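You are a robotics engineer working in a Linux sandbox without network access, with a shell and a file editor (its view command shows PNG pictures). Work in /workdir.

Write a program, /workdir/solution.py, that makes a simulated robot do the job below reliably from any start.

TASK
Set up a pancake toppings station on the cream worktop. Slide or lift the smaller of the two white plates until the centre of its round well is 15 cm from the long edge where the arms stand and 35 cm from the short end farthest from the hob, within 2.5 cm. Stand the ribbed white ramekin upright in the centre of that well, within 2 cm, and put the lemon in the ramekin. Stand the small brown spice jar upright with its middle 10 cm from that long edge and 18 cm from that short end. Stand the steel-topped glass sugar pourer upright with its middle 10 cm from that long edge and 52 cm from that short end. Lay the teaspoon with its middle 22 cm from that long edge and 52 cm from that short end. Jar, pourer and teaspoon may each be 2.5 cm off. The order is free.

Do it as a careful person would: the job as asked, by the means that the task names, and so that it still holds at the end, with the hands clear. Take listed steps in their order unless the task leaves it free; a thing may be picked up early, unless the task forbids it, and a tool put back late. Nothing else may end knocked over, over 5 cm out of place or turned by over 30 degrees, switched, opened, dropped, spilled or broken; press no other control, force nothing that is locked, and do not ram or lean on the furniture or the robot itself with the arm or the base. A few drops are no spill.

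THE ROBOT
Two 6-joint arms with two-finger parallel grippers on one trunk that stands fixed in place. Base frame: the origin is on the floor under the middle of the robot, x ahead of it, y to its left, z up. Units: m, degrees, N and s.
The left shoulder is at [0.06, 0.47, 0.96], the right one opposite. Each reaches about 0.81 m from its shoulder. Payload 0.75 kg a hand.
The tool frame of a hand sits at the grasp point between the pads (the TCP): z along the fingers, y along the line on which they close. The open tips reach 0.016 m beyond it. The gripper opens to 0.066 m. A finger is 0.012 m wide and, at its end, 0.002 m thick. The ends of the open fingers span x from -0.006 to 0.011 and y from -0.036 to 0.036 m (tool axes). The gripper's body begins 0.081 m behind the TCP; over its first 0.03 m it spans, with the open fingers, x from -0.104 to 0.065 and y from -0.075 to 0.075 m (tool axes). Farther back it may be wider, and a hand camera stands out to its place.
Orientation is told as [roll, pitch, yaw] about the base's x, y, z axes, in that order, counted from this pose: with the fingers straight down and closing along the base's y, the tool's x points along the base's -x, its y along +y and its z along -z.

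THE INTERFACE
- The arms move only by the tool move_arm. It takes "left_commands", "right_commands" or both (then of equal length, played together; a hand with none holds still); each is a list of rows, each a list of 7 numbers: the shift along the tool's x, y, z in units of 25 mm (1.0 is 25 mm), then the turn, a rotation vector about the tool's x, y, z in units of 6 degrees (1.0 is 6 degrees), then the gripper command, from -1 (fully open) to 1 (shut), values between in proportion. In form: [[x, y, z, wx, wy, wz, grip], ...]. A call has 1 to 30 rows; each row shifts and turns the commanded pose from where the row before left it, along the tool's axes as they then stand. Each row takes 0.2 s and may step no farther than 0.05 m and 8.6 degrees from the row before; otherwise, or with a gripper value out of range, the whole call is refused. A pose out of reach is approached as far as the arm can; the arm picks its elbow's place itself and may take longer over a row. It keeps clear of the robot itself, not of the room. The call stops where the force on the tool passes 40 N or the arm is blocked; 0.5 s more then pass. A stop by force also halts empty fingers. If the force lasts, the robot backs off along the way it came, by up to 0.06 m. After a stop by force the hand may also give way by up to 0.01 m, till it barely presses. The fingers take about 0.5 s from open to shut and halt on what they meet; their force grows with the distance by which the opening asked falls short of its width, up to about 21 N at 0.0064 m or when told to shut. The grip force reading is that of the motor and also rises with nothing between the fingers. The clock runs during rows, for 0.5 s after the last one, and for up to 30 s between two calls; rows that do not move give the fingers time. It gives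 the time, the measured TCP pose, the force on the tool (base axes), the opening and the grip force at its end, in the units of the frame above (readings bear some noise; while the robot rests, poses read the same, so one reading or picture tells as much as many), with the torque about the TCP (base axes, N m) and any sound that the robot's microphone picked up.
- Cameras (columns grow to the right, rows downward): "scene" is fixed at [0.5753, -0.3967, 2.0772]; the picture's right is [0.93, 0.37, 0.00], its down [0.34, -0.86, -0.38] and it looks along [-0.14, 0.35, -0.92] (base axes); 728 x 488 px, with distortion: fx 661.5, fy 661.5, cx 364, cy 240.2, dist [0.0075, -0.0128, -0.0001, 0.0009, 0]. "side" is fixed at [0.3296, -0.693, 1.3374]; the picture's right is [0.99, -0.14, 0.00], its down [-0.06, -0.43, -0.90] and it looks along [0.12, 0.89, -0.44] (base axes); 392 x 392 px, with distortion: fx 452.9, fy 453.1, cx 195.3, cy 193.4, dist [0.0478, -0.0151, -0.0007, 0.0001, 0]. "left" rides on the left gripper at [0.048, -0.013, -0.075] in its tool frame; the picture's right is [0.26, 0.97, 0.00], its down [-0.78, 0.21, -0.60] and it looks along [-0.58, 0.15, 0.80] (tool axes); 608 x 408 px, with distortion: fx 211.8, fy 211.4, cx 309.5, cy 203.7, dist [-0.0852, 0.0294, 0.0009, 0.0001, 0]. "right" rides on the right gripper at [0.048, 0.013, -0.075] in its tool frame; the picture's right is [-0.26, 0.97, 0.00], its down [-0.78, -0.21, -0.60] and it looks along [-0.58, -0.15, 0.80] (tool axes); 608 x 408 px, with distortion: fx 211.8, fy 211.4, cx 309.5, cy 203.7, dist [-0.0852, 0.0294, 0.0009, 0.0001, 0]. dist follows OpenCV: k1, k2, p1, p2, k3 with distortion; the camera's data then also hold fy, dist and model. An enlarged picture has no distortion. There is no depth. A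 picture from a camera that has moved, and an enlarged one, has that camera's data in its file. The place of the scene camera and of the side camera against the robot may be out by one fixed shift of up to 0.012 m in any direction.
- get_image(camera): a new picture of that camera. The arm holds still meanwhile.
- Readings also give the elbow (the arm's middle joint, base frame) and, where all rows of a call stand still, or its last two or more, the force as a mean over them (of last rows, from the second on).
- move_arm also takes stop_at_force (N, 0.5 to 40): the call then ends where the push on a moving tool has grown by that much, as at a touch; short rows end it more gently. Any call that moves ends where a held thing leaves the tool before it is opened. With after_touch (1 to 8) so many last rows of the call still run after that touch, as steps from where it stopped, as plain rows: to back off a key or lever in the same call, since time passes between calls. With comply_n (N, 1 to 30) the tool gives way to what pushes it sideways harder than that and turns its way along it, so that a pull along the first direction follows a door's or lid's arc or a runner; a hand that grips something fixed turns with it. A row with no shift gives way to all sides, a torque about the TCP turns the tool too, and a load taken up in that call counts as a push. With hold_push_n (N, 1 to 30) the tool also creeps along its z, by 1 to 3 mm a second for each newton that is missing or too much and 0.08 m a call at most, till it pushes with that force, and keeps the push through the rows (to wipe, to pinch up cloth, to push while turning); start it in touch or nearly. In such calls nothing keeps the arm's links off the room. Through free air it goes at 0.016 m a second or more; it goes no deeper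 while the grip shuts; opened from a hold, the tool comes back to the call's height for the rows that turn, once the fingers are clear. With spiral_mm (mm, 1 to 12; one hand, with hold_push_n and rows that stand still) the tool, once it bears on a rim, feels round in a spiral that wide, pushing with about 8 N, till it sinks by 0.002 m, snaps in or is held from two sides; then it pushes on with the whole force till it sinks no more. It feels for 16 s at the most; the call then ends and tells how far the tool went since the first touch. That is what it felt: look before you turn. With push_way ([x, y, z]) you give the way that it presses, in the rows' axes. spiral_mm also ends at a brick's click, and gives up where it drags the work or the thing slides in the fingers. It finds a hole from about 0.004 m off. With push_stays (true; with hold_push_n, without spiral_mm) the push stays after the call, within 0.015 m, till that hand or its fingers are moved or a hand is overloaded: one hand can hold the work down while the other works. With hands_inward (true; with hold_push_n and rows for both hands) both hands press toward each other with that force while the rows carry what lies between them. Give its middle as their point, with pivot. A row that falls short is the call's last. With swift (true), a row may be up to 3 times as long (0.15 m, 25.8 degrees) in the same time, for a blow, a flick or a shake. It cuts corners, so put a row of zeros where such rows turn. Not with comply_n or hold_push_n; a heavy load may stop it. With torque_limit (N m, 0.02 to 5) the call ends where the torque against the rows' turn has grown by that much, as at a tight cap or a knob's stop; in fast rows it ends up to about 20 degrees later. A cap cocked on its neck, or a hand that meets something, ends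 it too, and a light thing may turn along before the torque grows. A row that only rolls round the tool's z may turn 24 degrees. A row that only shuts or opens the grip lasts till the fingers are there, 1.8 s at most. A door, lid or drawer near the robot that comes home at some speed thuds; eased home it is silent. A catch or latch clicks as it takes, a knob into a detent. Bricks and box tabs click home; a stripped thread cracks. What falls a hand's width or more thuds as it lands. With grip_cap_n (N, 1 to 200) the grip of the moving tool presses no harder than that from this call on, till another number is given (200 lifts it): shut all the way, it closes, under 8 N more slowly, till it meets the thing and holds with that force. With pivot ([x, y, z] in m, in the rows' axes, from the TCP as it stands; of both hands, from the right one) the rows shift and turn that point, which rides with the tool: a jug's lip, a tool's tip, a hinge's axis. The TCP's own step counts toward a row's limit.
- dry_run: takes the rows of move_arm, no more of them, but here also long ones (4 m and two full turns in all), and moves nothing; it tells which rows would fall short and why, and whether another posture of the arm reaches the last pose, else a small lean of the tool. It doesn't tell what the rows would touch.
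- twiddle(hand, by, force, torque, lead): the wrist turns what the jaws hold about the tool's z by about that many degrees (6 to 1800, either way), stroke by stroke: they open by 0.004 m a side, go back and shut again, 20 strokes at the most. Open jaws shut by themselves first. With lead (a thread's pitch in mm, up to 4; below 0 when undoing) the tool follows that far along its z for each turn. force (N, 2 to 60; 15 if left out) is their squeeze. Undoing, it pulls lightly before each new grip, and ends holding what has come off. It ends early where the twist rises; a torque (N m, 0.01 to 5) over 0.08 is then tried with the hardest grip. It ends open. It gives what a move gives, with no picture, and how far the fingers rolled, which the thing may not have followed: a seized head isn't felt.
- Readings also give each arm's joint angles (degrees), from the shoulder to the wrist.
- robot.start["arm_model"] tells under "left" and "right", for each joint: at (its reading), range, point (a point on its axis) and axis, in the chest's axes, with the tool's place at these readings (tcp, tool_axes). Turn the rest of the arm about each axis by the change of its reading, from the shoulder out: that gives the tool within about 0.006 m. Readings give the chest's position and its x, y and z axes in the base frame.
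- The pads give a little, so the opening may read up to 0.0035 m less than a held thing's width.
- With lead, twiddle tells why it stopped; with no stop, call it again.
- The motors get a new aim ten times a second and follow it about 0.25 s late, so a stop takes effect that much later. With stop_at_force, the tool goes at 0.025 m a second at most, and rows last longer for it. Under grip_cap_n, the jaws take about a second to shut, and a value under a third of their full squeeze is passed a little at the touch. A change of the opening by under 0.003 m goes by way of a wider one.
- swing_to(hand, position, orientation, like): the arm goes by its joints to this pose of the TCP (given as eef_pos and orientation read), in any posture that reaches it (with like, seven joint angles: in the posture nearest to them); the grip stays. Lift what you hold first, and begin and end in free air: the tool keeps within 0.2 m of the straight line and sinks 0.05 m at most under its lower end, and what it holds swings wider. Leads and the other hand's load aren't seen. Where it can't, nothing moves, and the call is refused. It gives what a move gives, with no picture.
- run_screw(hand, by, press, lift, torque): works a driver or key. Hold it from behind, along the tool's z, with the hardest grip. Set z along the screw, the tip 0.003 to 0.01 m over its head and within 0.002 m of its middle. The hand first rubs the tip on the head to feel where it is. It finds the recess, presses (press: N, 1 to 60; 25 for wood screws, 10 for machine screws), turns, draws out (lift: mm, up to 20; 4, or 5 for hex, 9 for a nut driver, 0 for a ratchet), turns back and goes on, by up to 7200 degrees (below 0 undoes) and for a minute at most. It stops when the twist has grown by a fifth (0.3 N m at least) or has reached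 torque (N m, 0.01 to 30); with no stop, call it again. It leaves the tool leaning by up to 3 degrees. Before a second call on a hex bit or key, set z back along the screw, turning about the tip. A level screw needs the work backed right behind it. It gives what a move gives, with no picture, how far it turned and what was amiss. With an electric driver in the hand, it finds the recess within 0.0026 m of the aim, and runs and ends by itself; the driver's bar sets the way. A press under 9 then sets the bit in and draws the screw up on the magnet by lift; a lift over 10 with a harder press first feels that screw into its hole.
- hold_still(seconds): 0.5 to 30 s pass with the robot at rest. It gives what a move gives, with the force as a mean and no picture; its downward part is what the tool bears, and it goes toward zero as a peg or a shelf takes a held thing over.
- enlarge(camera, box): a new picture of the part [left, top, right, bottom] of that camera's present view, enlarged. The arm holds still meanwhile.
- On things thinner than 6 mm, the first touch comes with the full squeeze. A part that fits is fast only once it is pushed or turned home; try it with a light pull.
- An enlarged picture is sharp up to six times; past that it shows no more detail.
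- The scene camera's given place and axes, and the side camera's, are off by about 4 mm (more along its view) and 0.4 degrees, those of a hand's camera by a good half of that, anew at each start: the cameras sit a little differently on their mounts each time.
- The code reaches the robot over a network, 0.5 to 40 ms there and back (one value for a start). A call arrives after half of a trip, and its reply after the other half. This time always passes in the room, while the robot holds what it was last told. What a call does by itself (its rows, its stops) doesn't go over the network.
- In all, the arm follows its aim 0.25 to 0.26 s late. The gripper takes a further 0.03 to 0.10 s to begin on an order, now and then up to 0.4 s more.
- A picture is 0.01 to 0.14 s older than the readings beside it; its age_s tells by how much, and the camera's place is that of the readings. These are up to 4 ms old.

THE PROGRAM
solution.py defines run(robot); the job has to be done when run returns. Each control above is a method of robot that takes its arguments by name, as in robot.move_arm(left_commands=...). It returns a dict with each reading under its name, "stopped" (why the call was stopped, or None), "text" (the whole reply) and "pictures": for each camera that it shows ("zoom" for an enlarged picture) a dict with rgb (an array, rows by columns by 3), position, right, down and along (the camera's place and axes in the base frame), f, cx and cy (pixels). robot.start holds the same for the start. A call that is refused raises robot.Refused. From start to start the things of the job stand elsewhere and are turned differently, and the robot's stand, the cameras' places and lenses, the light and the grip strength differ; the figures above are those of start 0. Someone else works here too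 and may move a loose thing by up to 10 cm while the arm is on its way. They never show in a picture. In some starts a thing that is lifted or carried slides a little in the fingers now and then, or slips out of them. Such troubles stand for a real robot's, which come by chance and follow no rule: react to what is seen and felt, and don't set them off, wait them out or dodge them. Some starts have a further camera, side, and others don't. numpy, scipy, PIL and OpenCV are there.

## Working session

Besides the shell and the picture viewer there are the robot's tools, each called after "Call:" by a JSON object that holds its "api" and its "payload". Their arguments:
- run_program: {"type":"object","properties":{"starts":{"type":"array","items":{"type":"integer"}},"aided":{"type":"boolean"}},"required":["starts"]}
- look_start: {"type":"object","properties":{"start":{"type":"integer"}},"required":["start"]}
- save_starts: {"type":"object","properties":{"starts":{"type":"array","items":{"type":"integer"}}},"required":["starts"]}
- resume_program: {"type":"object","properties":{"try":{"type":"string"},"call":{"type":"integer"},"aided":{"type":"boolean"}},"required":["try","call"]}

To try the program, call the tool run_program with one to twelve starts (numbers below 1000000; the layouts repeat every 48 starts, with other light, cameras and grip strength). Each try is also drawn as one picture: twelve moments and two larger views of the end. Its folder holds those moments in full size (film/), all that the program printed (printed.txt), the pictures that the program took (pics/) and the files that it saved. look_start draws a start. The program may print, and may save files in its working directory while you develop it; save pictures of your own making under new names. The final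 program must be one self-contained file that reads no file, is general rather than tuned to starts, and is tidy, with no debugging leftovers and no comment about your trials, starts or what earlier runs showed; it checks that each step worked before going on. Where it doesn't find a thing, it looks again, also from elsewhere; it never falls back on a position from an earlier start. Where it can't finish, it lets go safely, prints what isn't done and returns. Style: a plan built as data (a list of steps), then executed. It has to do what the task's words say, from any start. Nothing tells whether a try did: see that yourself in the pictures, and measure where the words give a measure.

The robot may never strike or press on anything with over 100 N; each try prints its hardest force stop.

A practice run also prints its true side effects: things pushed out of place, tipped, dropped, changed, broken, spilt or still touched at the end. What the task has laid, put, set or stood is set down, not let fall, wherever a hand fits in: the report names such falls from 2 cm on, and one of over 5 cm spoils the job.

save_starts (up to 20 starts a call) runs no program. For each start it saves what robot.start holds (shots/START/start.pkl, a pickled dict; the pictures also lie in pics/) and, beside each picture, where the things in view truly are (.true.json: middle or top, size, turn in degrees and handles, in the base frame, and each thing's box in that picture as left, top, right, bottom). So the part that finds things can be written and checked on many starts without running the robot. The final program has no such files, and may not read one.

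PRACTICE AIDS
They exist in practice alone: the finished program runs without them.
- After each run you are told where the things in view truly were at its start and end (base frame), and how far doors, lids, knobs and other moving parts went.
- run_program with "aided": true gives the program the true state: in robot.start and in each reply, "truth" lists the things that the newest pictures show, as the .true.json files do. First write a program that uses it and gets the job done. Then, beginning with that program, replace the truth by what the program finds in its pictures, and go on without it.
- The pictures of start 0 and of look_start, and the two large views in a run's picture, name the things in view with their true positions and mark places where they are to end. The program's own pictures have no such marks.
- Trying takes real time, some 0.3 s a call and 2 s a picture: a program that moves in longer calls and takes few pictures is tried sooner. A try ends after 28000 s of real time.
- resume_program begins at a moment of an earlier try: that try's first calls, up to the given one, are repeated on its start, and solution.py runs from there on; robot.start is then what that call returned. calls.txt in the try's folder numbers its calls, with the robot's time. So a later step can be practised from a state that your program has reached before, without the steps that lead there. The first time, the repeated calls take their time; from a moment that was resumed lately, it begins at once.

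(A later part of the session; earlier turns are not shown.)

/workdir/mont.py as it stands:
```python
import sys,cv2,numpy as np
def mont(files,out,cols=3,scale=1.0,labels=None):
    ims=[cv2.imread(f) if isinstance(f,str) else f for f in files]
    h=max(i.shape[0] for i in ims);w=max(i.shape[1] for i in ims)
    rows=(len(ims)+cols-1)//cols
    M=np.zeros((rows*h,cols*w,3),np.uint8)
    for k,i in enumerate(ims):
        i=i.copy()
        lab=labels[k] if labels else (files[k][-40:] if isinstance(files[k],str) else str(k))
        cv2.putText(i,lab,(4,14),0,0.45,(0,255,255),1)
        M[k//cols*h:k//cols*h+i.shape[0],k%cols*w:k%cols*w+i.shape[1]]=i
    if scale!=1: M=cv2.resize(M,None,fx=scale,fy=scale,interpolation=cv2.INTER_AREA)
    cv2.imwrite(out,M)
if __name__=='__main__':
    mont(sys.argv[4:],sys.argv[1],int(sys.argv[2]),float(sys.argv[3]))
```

View /workdir/v/m1.png

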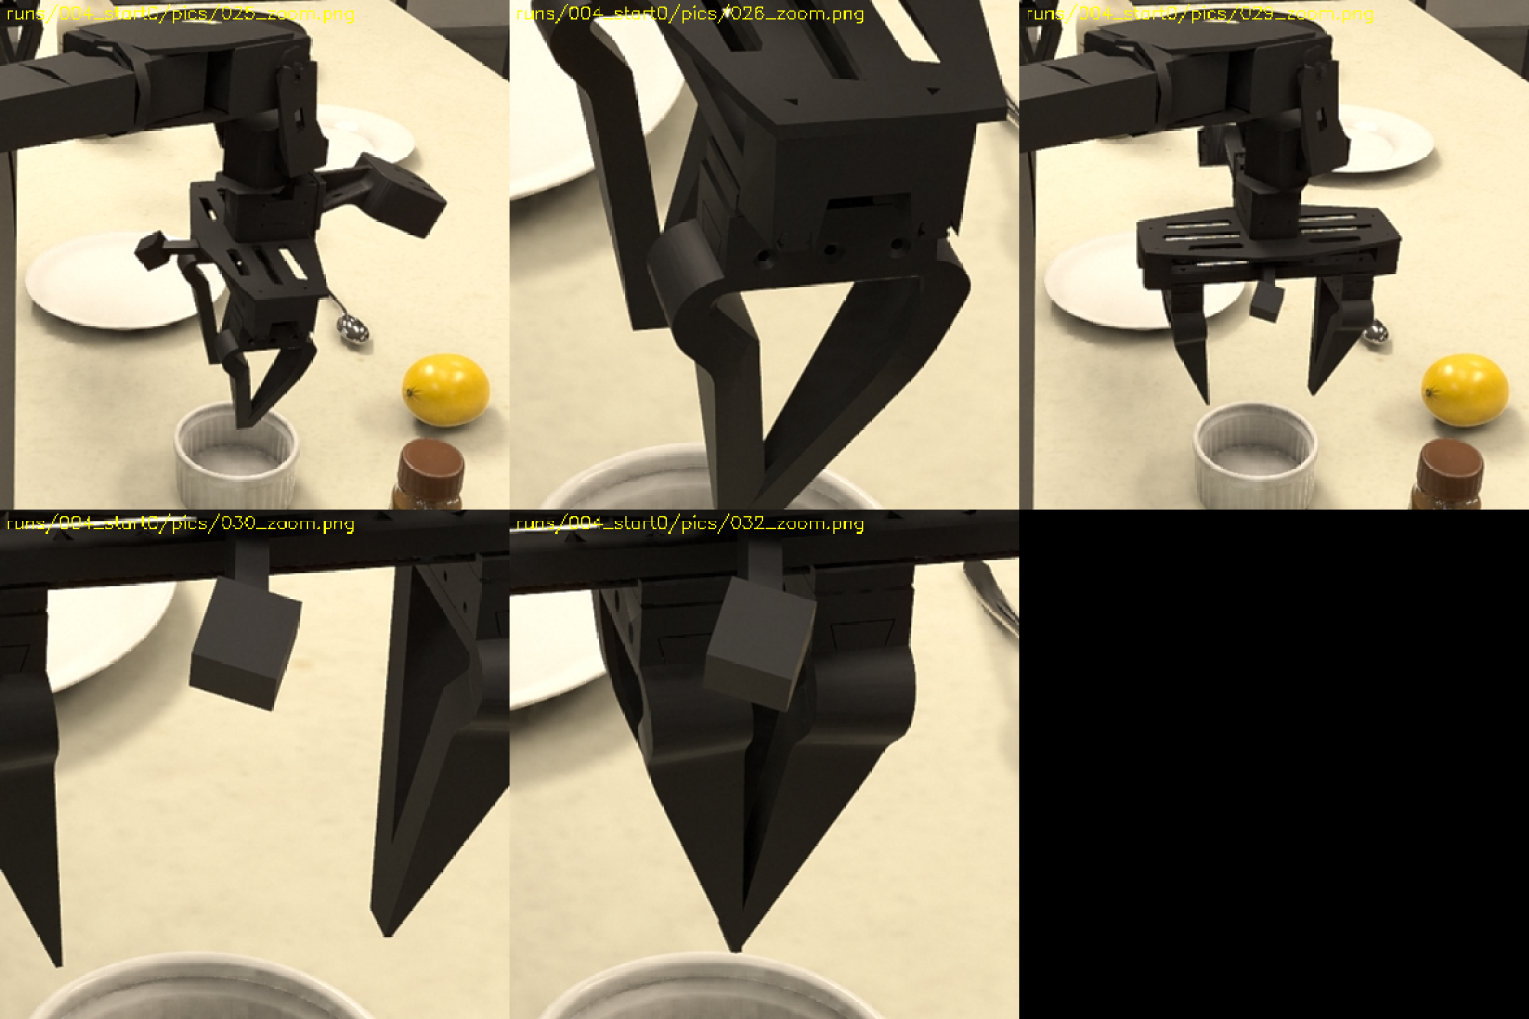

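View /workdir/v/m2.png

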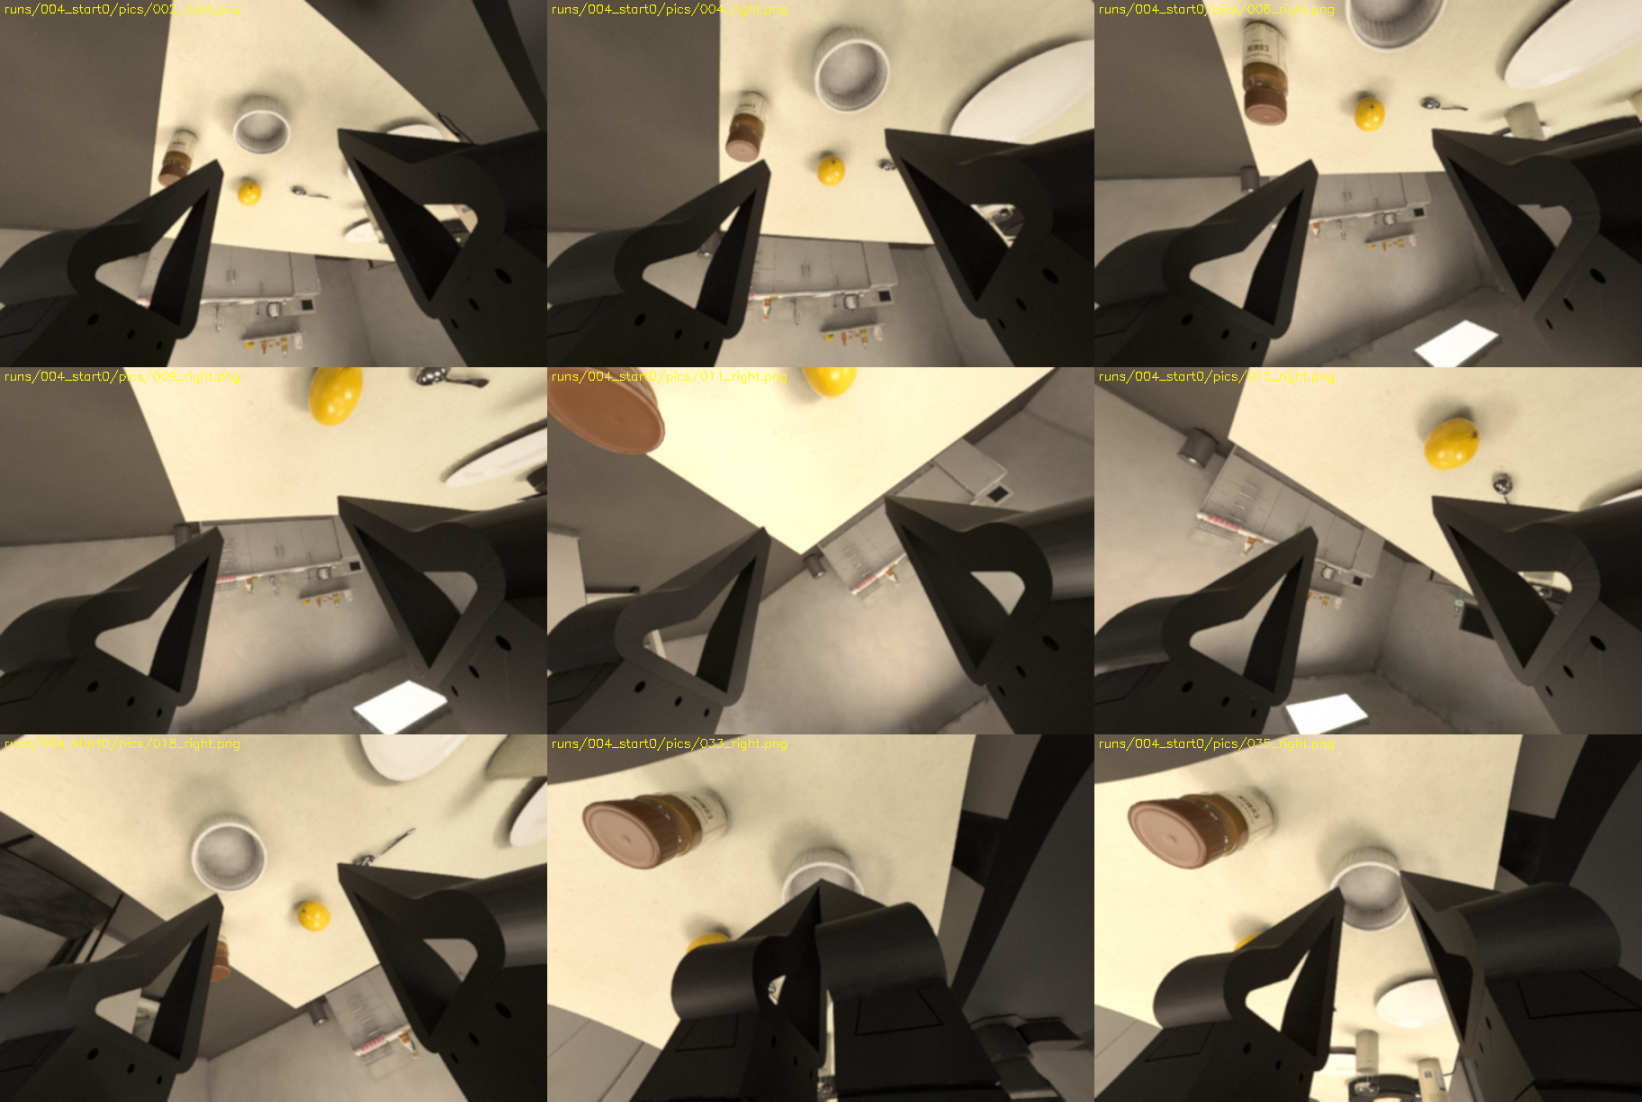

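```bash
cd /workdir && cat > dev/vis0.py <<'E'
import numpy as np, cv2, json
from scipy.spatial.transform import Rotation as Rot
class View:
    def __init__(s,P):
        s.rgb=np.asarray(P['rgb']); s.p=np.array(P['position'],float)
        s.R=Rot.from_matrix(np.column_stack([P['right'],P['down'],P['along']])).as_matrix()
        s.f=np.array([P['f'],P.get('fy',P['f'])]); s.c=np.array([P['cx'],P['cy']])-0.5; s.dist=np.array(P.get('dist',np.zeros(5)),float)
    def project(s,X):
        Y=(np.asarray(X)-s.p)@s.R
        z=np.maximum(Y[...,2],1e-4); x=Y[...,0]/z; y=Y[...,1]/z
        k1,k2,p1,p2,k3=s.dist; r2=x*x+y*y; g=1+r2*(k1+r2*(k2+r2*k3))
        return np.stack([x*g+2*p1*x*y+p2*(r2+2*x*x),y*g+p1*(r2+2*y*y)+2*p2*x*y],-1)*s.f+s.c
    def rays(s,uv):
        K=np.array([[s.f[0],0,s.c[0]],[0,s.f[1],s.c[1]],[0,0,1]])
        xy=cv2.undistortPoints(np.asarray(uv,float).reshape(-1,1,2),K,s.dist)[:,0]
        return np.column_stack([xy,np.ones(len(xy))])@s.R.T
    def on_plane(s,uv,z):
        d=s.rays(uv); return s.p+d*((z-s.p[2])/d[:,2])[:,None]
def load(path):
    P=json.load(open(path.replace('.png','.json'))); P['rgb']=cv2.imread(path)[...,::-1].copy(); return P
def ring(r,z,n=72):
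    a=np.linspace(0,2*np.pi,n,endpoint=False); return np.column_stack([r*np.cos(a),r*np.sin(a),np.full(n,z)])
E
cat > dev/t1.py <<'E'
import sys; sys.path+=['dev','.']
from vis0 import *
from mont import mont
T={'plate':(0.41,0.15),'ramekin':(0.461,-0.147),'jar':(0.56,-0.251),'pourer':(0.568,0.306)}
prof={'plate':[(0.0995,0.0195)],'ramekin':[(0.0445,0.044),(0.039,0.044),(0.0425,0.003),(0.038,0.011)],'jar':[(0.0185,0.103),(0.0195,0.100),(0.0195,0.085),(0.0215,0.075),(0.0215,0.054),(0.0215,0.003)],
'pourer':[(0.015,0.135),(0.027,0.124),(0.027,0.115),(0.028,0.086),(0.031,0.005),(0.034,0.003)]}
ims=[]
for k,n in enumerate(T):
  for j in (1,7):
    v=View(load(f'runs/003_start0/pics/{j+k:03d}_zoom.png'))
    g=cv2.GaussianBlur(v.rgb.astype(np.float32),(0,0),1.2)
    m=np.sqrt((cv2.Sobel(g,-1,1,0)**2+cv2.Sobel(g,-1,0,1)**2).sum(2)); m=m/(m+30)
    uv=[v.project(ring(r,z)+[*T[n],0.85]) for r,z in prof[n]]
    A=np.concatenate(uv); best=max(((cv2.remap(m,(A+[a,b]).astype(np.float32)[None],None,1).mean(),a,b) for a in range(-110,110,1) for b in range(-90,90,1)))
    S=2; im=cv2.resize(v.rgb[...,::-1],None,fx=S,fy=S,interpolation=cv2.INTER_CUBIC)
    for u in A+best[1:]: cv2.circle(im,tuple(((u+.5)*S).astype(int)),1,(0,0,255),-1)
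    c=((A.mean(0)+best[1:])*S).astype(int); x0=max(0,c[0]-392); y0=max(0,c[1]-392)
    ims.append(im[y0:y0+784,x0:x0+784]); print(n,best)
mont(ims,'v/m1.png',4,0.62)
E
python3 dev/t1.py
```

```text
plate (np.float32(0.7176546), -8, 3)
plate (np.float32(0.8114132), -32, 7)
ramekin (np.float32(0.5349524), -21, -1)
ramekin (np.float32(0.55988884), -75, 14)
jar (np.float32(0.60057944), -21, 4)
jar (np.float32(0.6940997), -68, 12)
pourer (np.float32(0.65389353), -12, 5)
pourer (np.float32(0.643986), -48, 16)
```

View /workdir/v/m1.png

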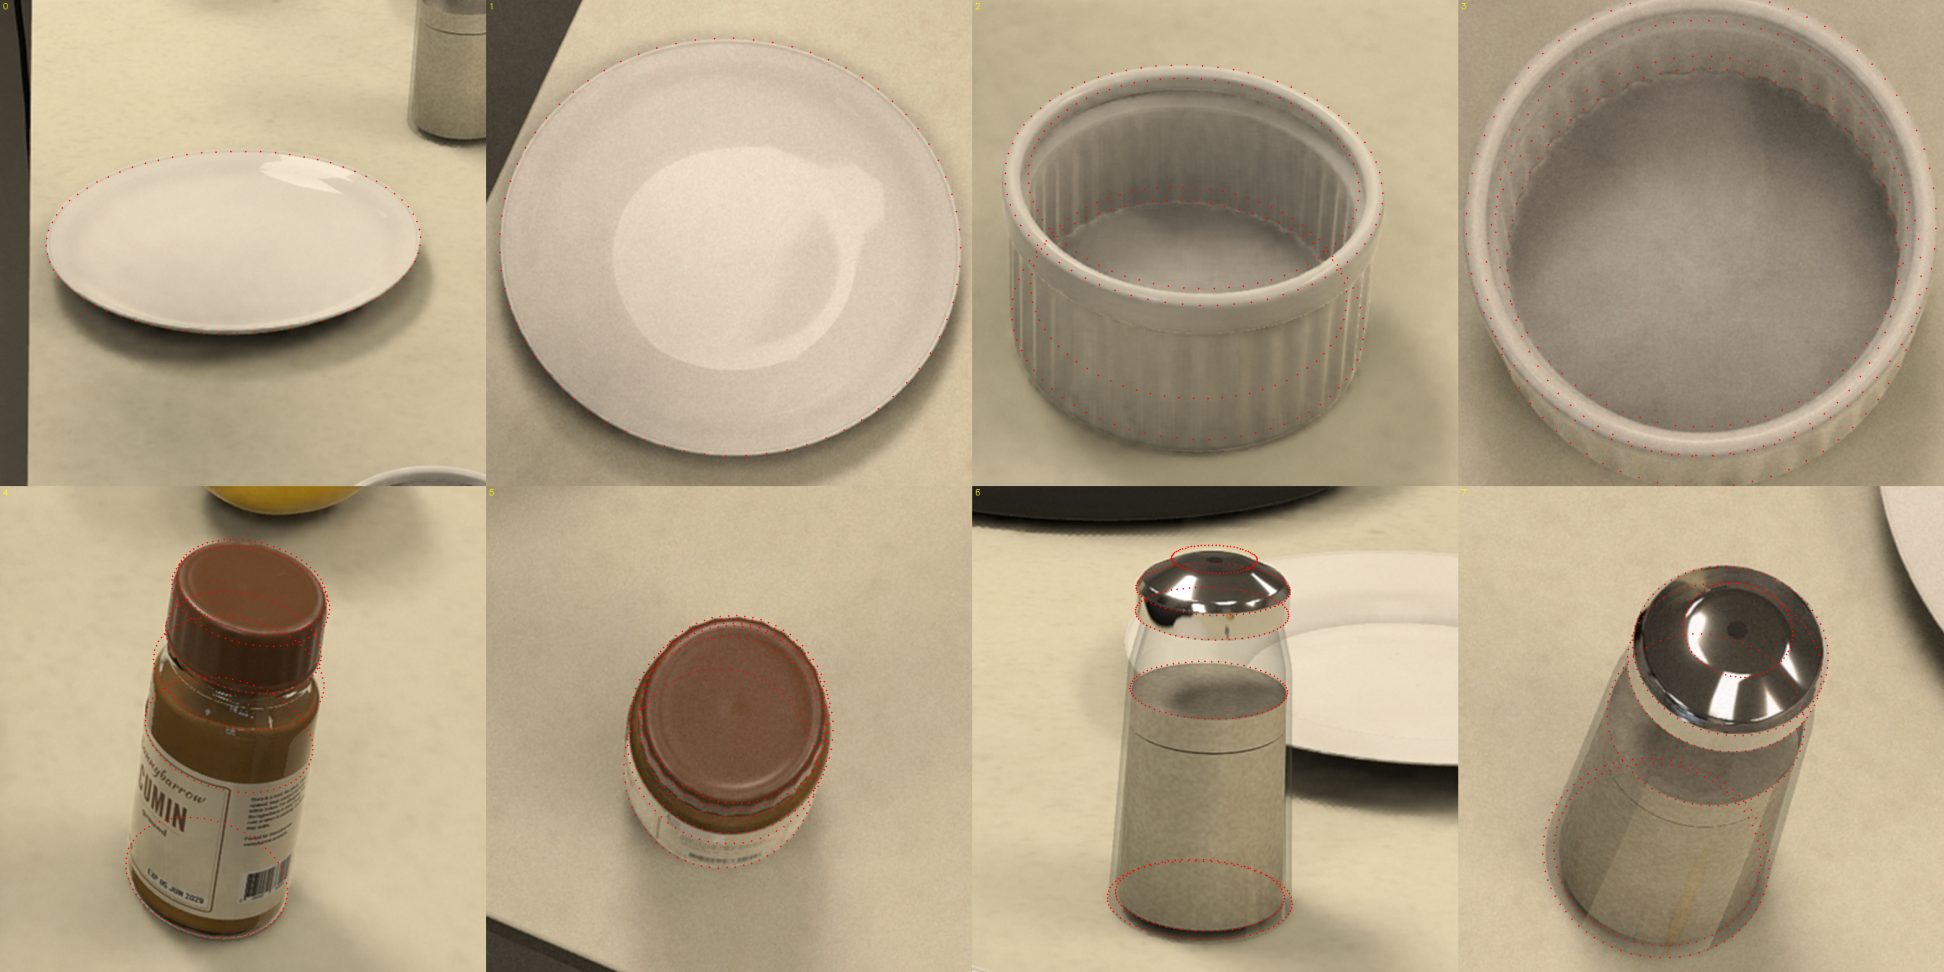

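```bash
cd /workdir && cat > dev/t2.py <<'E'
import sys,pickle; sys.path+=['dev','.']
from vis0 import *
from mont import mont
# mean finger picture over starts, with a grid of tool coordinates on the inner faces
ims=[]
for h,sg in (('right',1),('left',-1)):
    acc=[]
    for s in range(36):
        d=pickle.load(open(f'shots/{s}/start.pkl','rb')); acc.append(d['pictures'][h]['rgb'].astype(np.float32))
    m=np.median(acc,0); m=(255*(m/255)**0.5).astype(np.uint8)
    v=View(d['pictures'][h]); p=np.array(d[h+'_eef_pos']); R=Rot.from_euler('xyz',d[h+'_orientation'],degrees=True).as_matrix()@np.diag([-1,1,-1])
    print(R.T@(v.p-p),(R.T@v.R).round(4))
    S=3; im=cv2.resize(m[...,::-1],None,fx=S,fy=S,interpolation=cv2.INTER_CUBIC)
    for y in (-.033,.033):
        for x in np.arange(-0.04,0.031,0.01):
            for z in (0.016,0,-0.02,-0.04,-0.06):
                u=v.project(p+R@np.array([x,y,z]))
                if abs(u).max()<2000: cv2.circle(im,tuple(((u+.5)*S).astype(int)),2,(0,255,0) if abs(x)<1e-6 else (0,0,255) if z in(0.016,-0.02,-0.06) else (255,0,0),-1)
    ims.append(im[300:,100:1700])
mont(ims[:1],'v/m1.png',1,1)
E
python3 dev/t2.py
```

```text
[ 0.04602388  0.01267692 -0.07497085] [[-0.2549 -0.7753 -0.5778]
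 [ 0.967  -0.2033 -0.1539]
 [ 0.0019 -0.598   0.8015]]
[ 0.04787957 -0.0115142  -0.07467088] [[ 0.2575 -0.775  -0.5771]
 [ 0.9663  0.2076  0.1524]
 [ 0.0016 -0.5969  0.8023]]
```

View /workdir/v/m1.png

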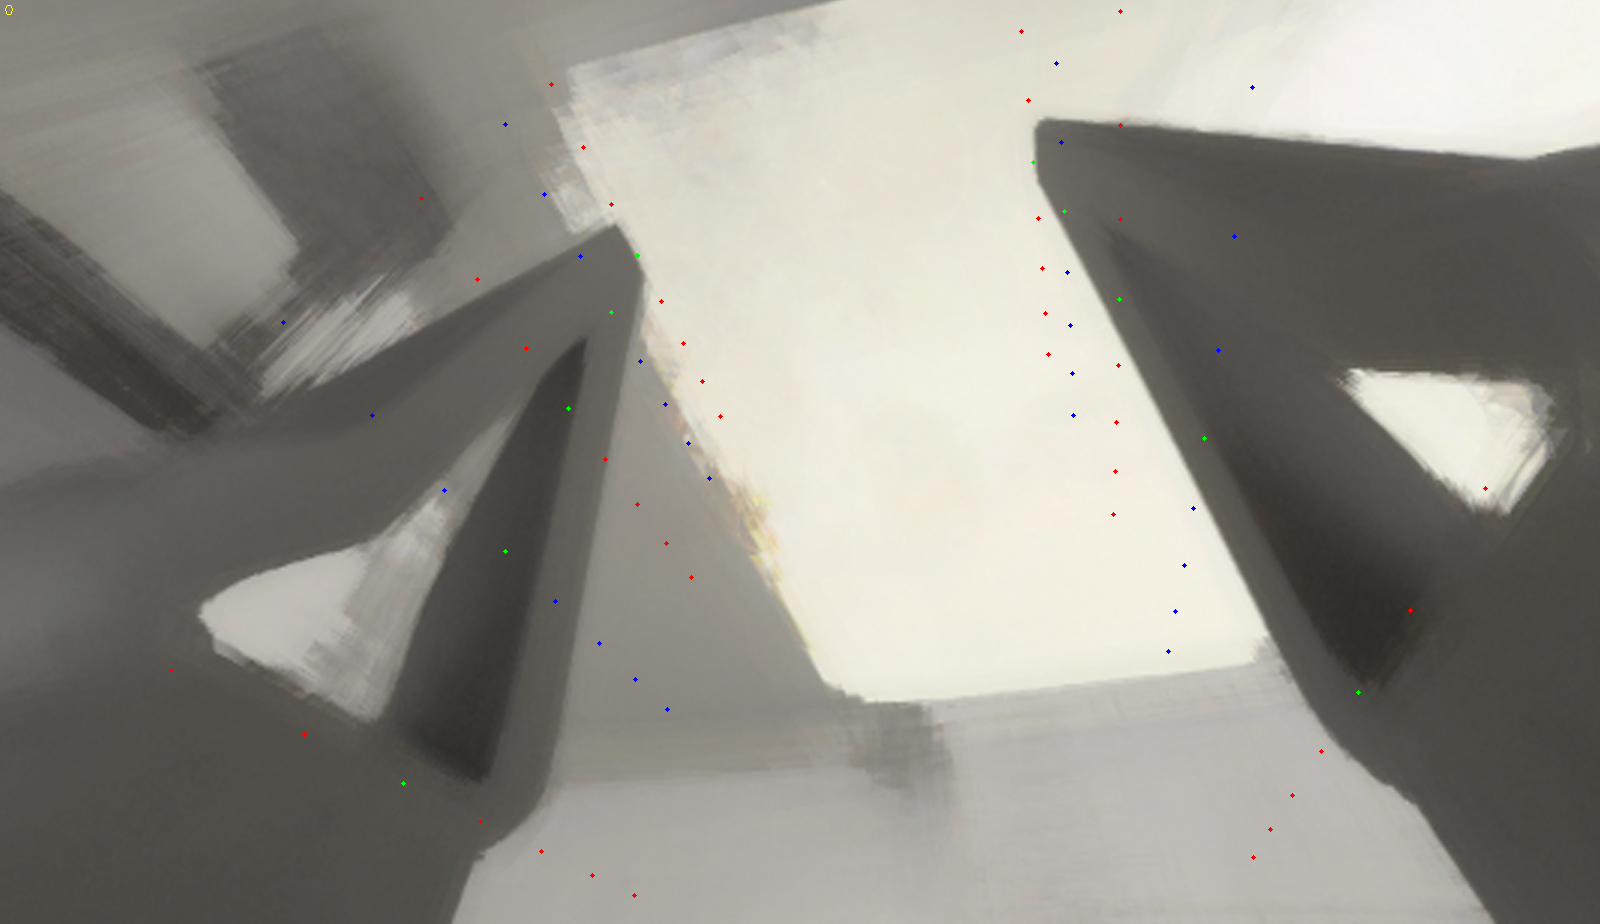

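```bash
cd /workdir && cat > dev/t3.py <<'E'
import sys,pickle; sys.path+=['dev','.']
from vis0 import *
from mont import mont
np.set_printoptions(suppress=True,linewidth=200)
ims=[];M={'left':[],'right':[]}
for s in range(36):
  d=pickle.load(open(f'shots/{s}/start.pkl','rb'))
  for h in M:
    v=View(d['pictures'][h]); p=np.array(d[h+'_eef_pos']); R=Rot.from_euler('xyz',d[h+'_orientation'],degrees=True).as_matrix()@np.diag([-1,1,-1])
    M[h].append(np.r_[R.T@(v.p-p)*1000,np.degrees(Rot.from_matrix(R.T@v.R).as_rotvec())])
    if s<12 and h=='left':
        S=3; im=cv2.resize(v.rgb[...,::-1],None,fx=S,fy=S,interpolation=cv2.INTER_CUBIC)
        for y in (-.033,.033):
          for x in (-.005,.006):
            u=v.project(p+R@np.array([x,y,.016])); cv2.circle(im,tuple(((u+.5)*S).astype(int)),2,(0,0,255),-1)
        cv2.line(im,(0,430),(2000,430),(0,255,0),1);cv2.line(im,(730,0),(730,2000),(0,255,0),1)
        ims.append(im[380:620,660:1200])
for h in M: print(h,np.mean(M[h],0).round(2),np.std(M[h],0).round(2))
mont(ims,'v/m1.png',3,1)
E
python3 dev/t3.py
```

```text
left [ 47.61 -12.83 -74.77 -31.16 -23.97  72.44] [0.68 0.69 0.15 0.06 0.04 0.07]
right [ 47.93  12.54 -74.81 -25.68 -33.35 100.8 ] [1.05 1.13 0.16 0.07 0.06 0.05]
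```

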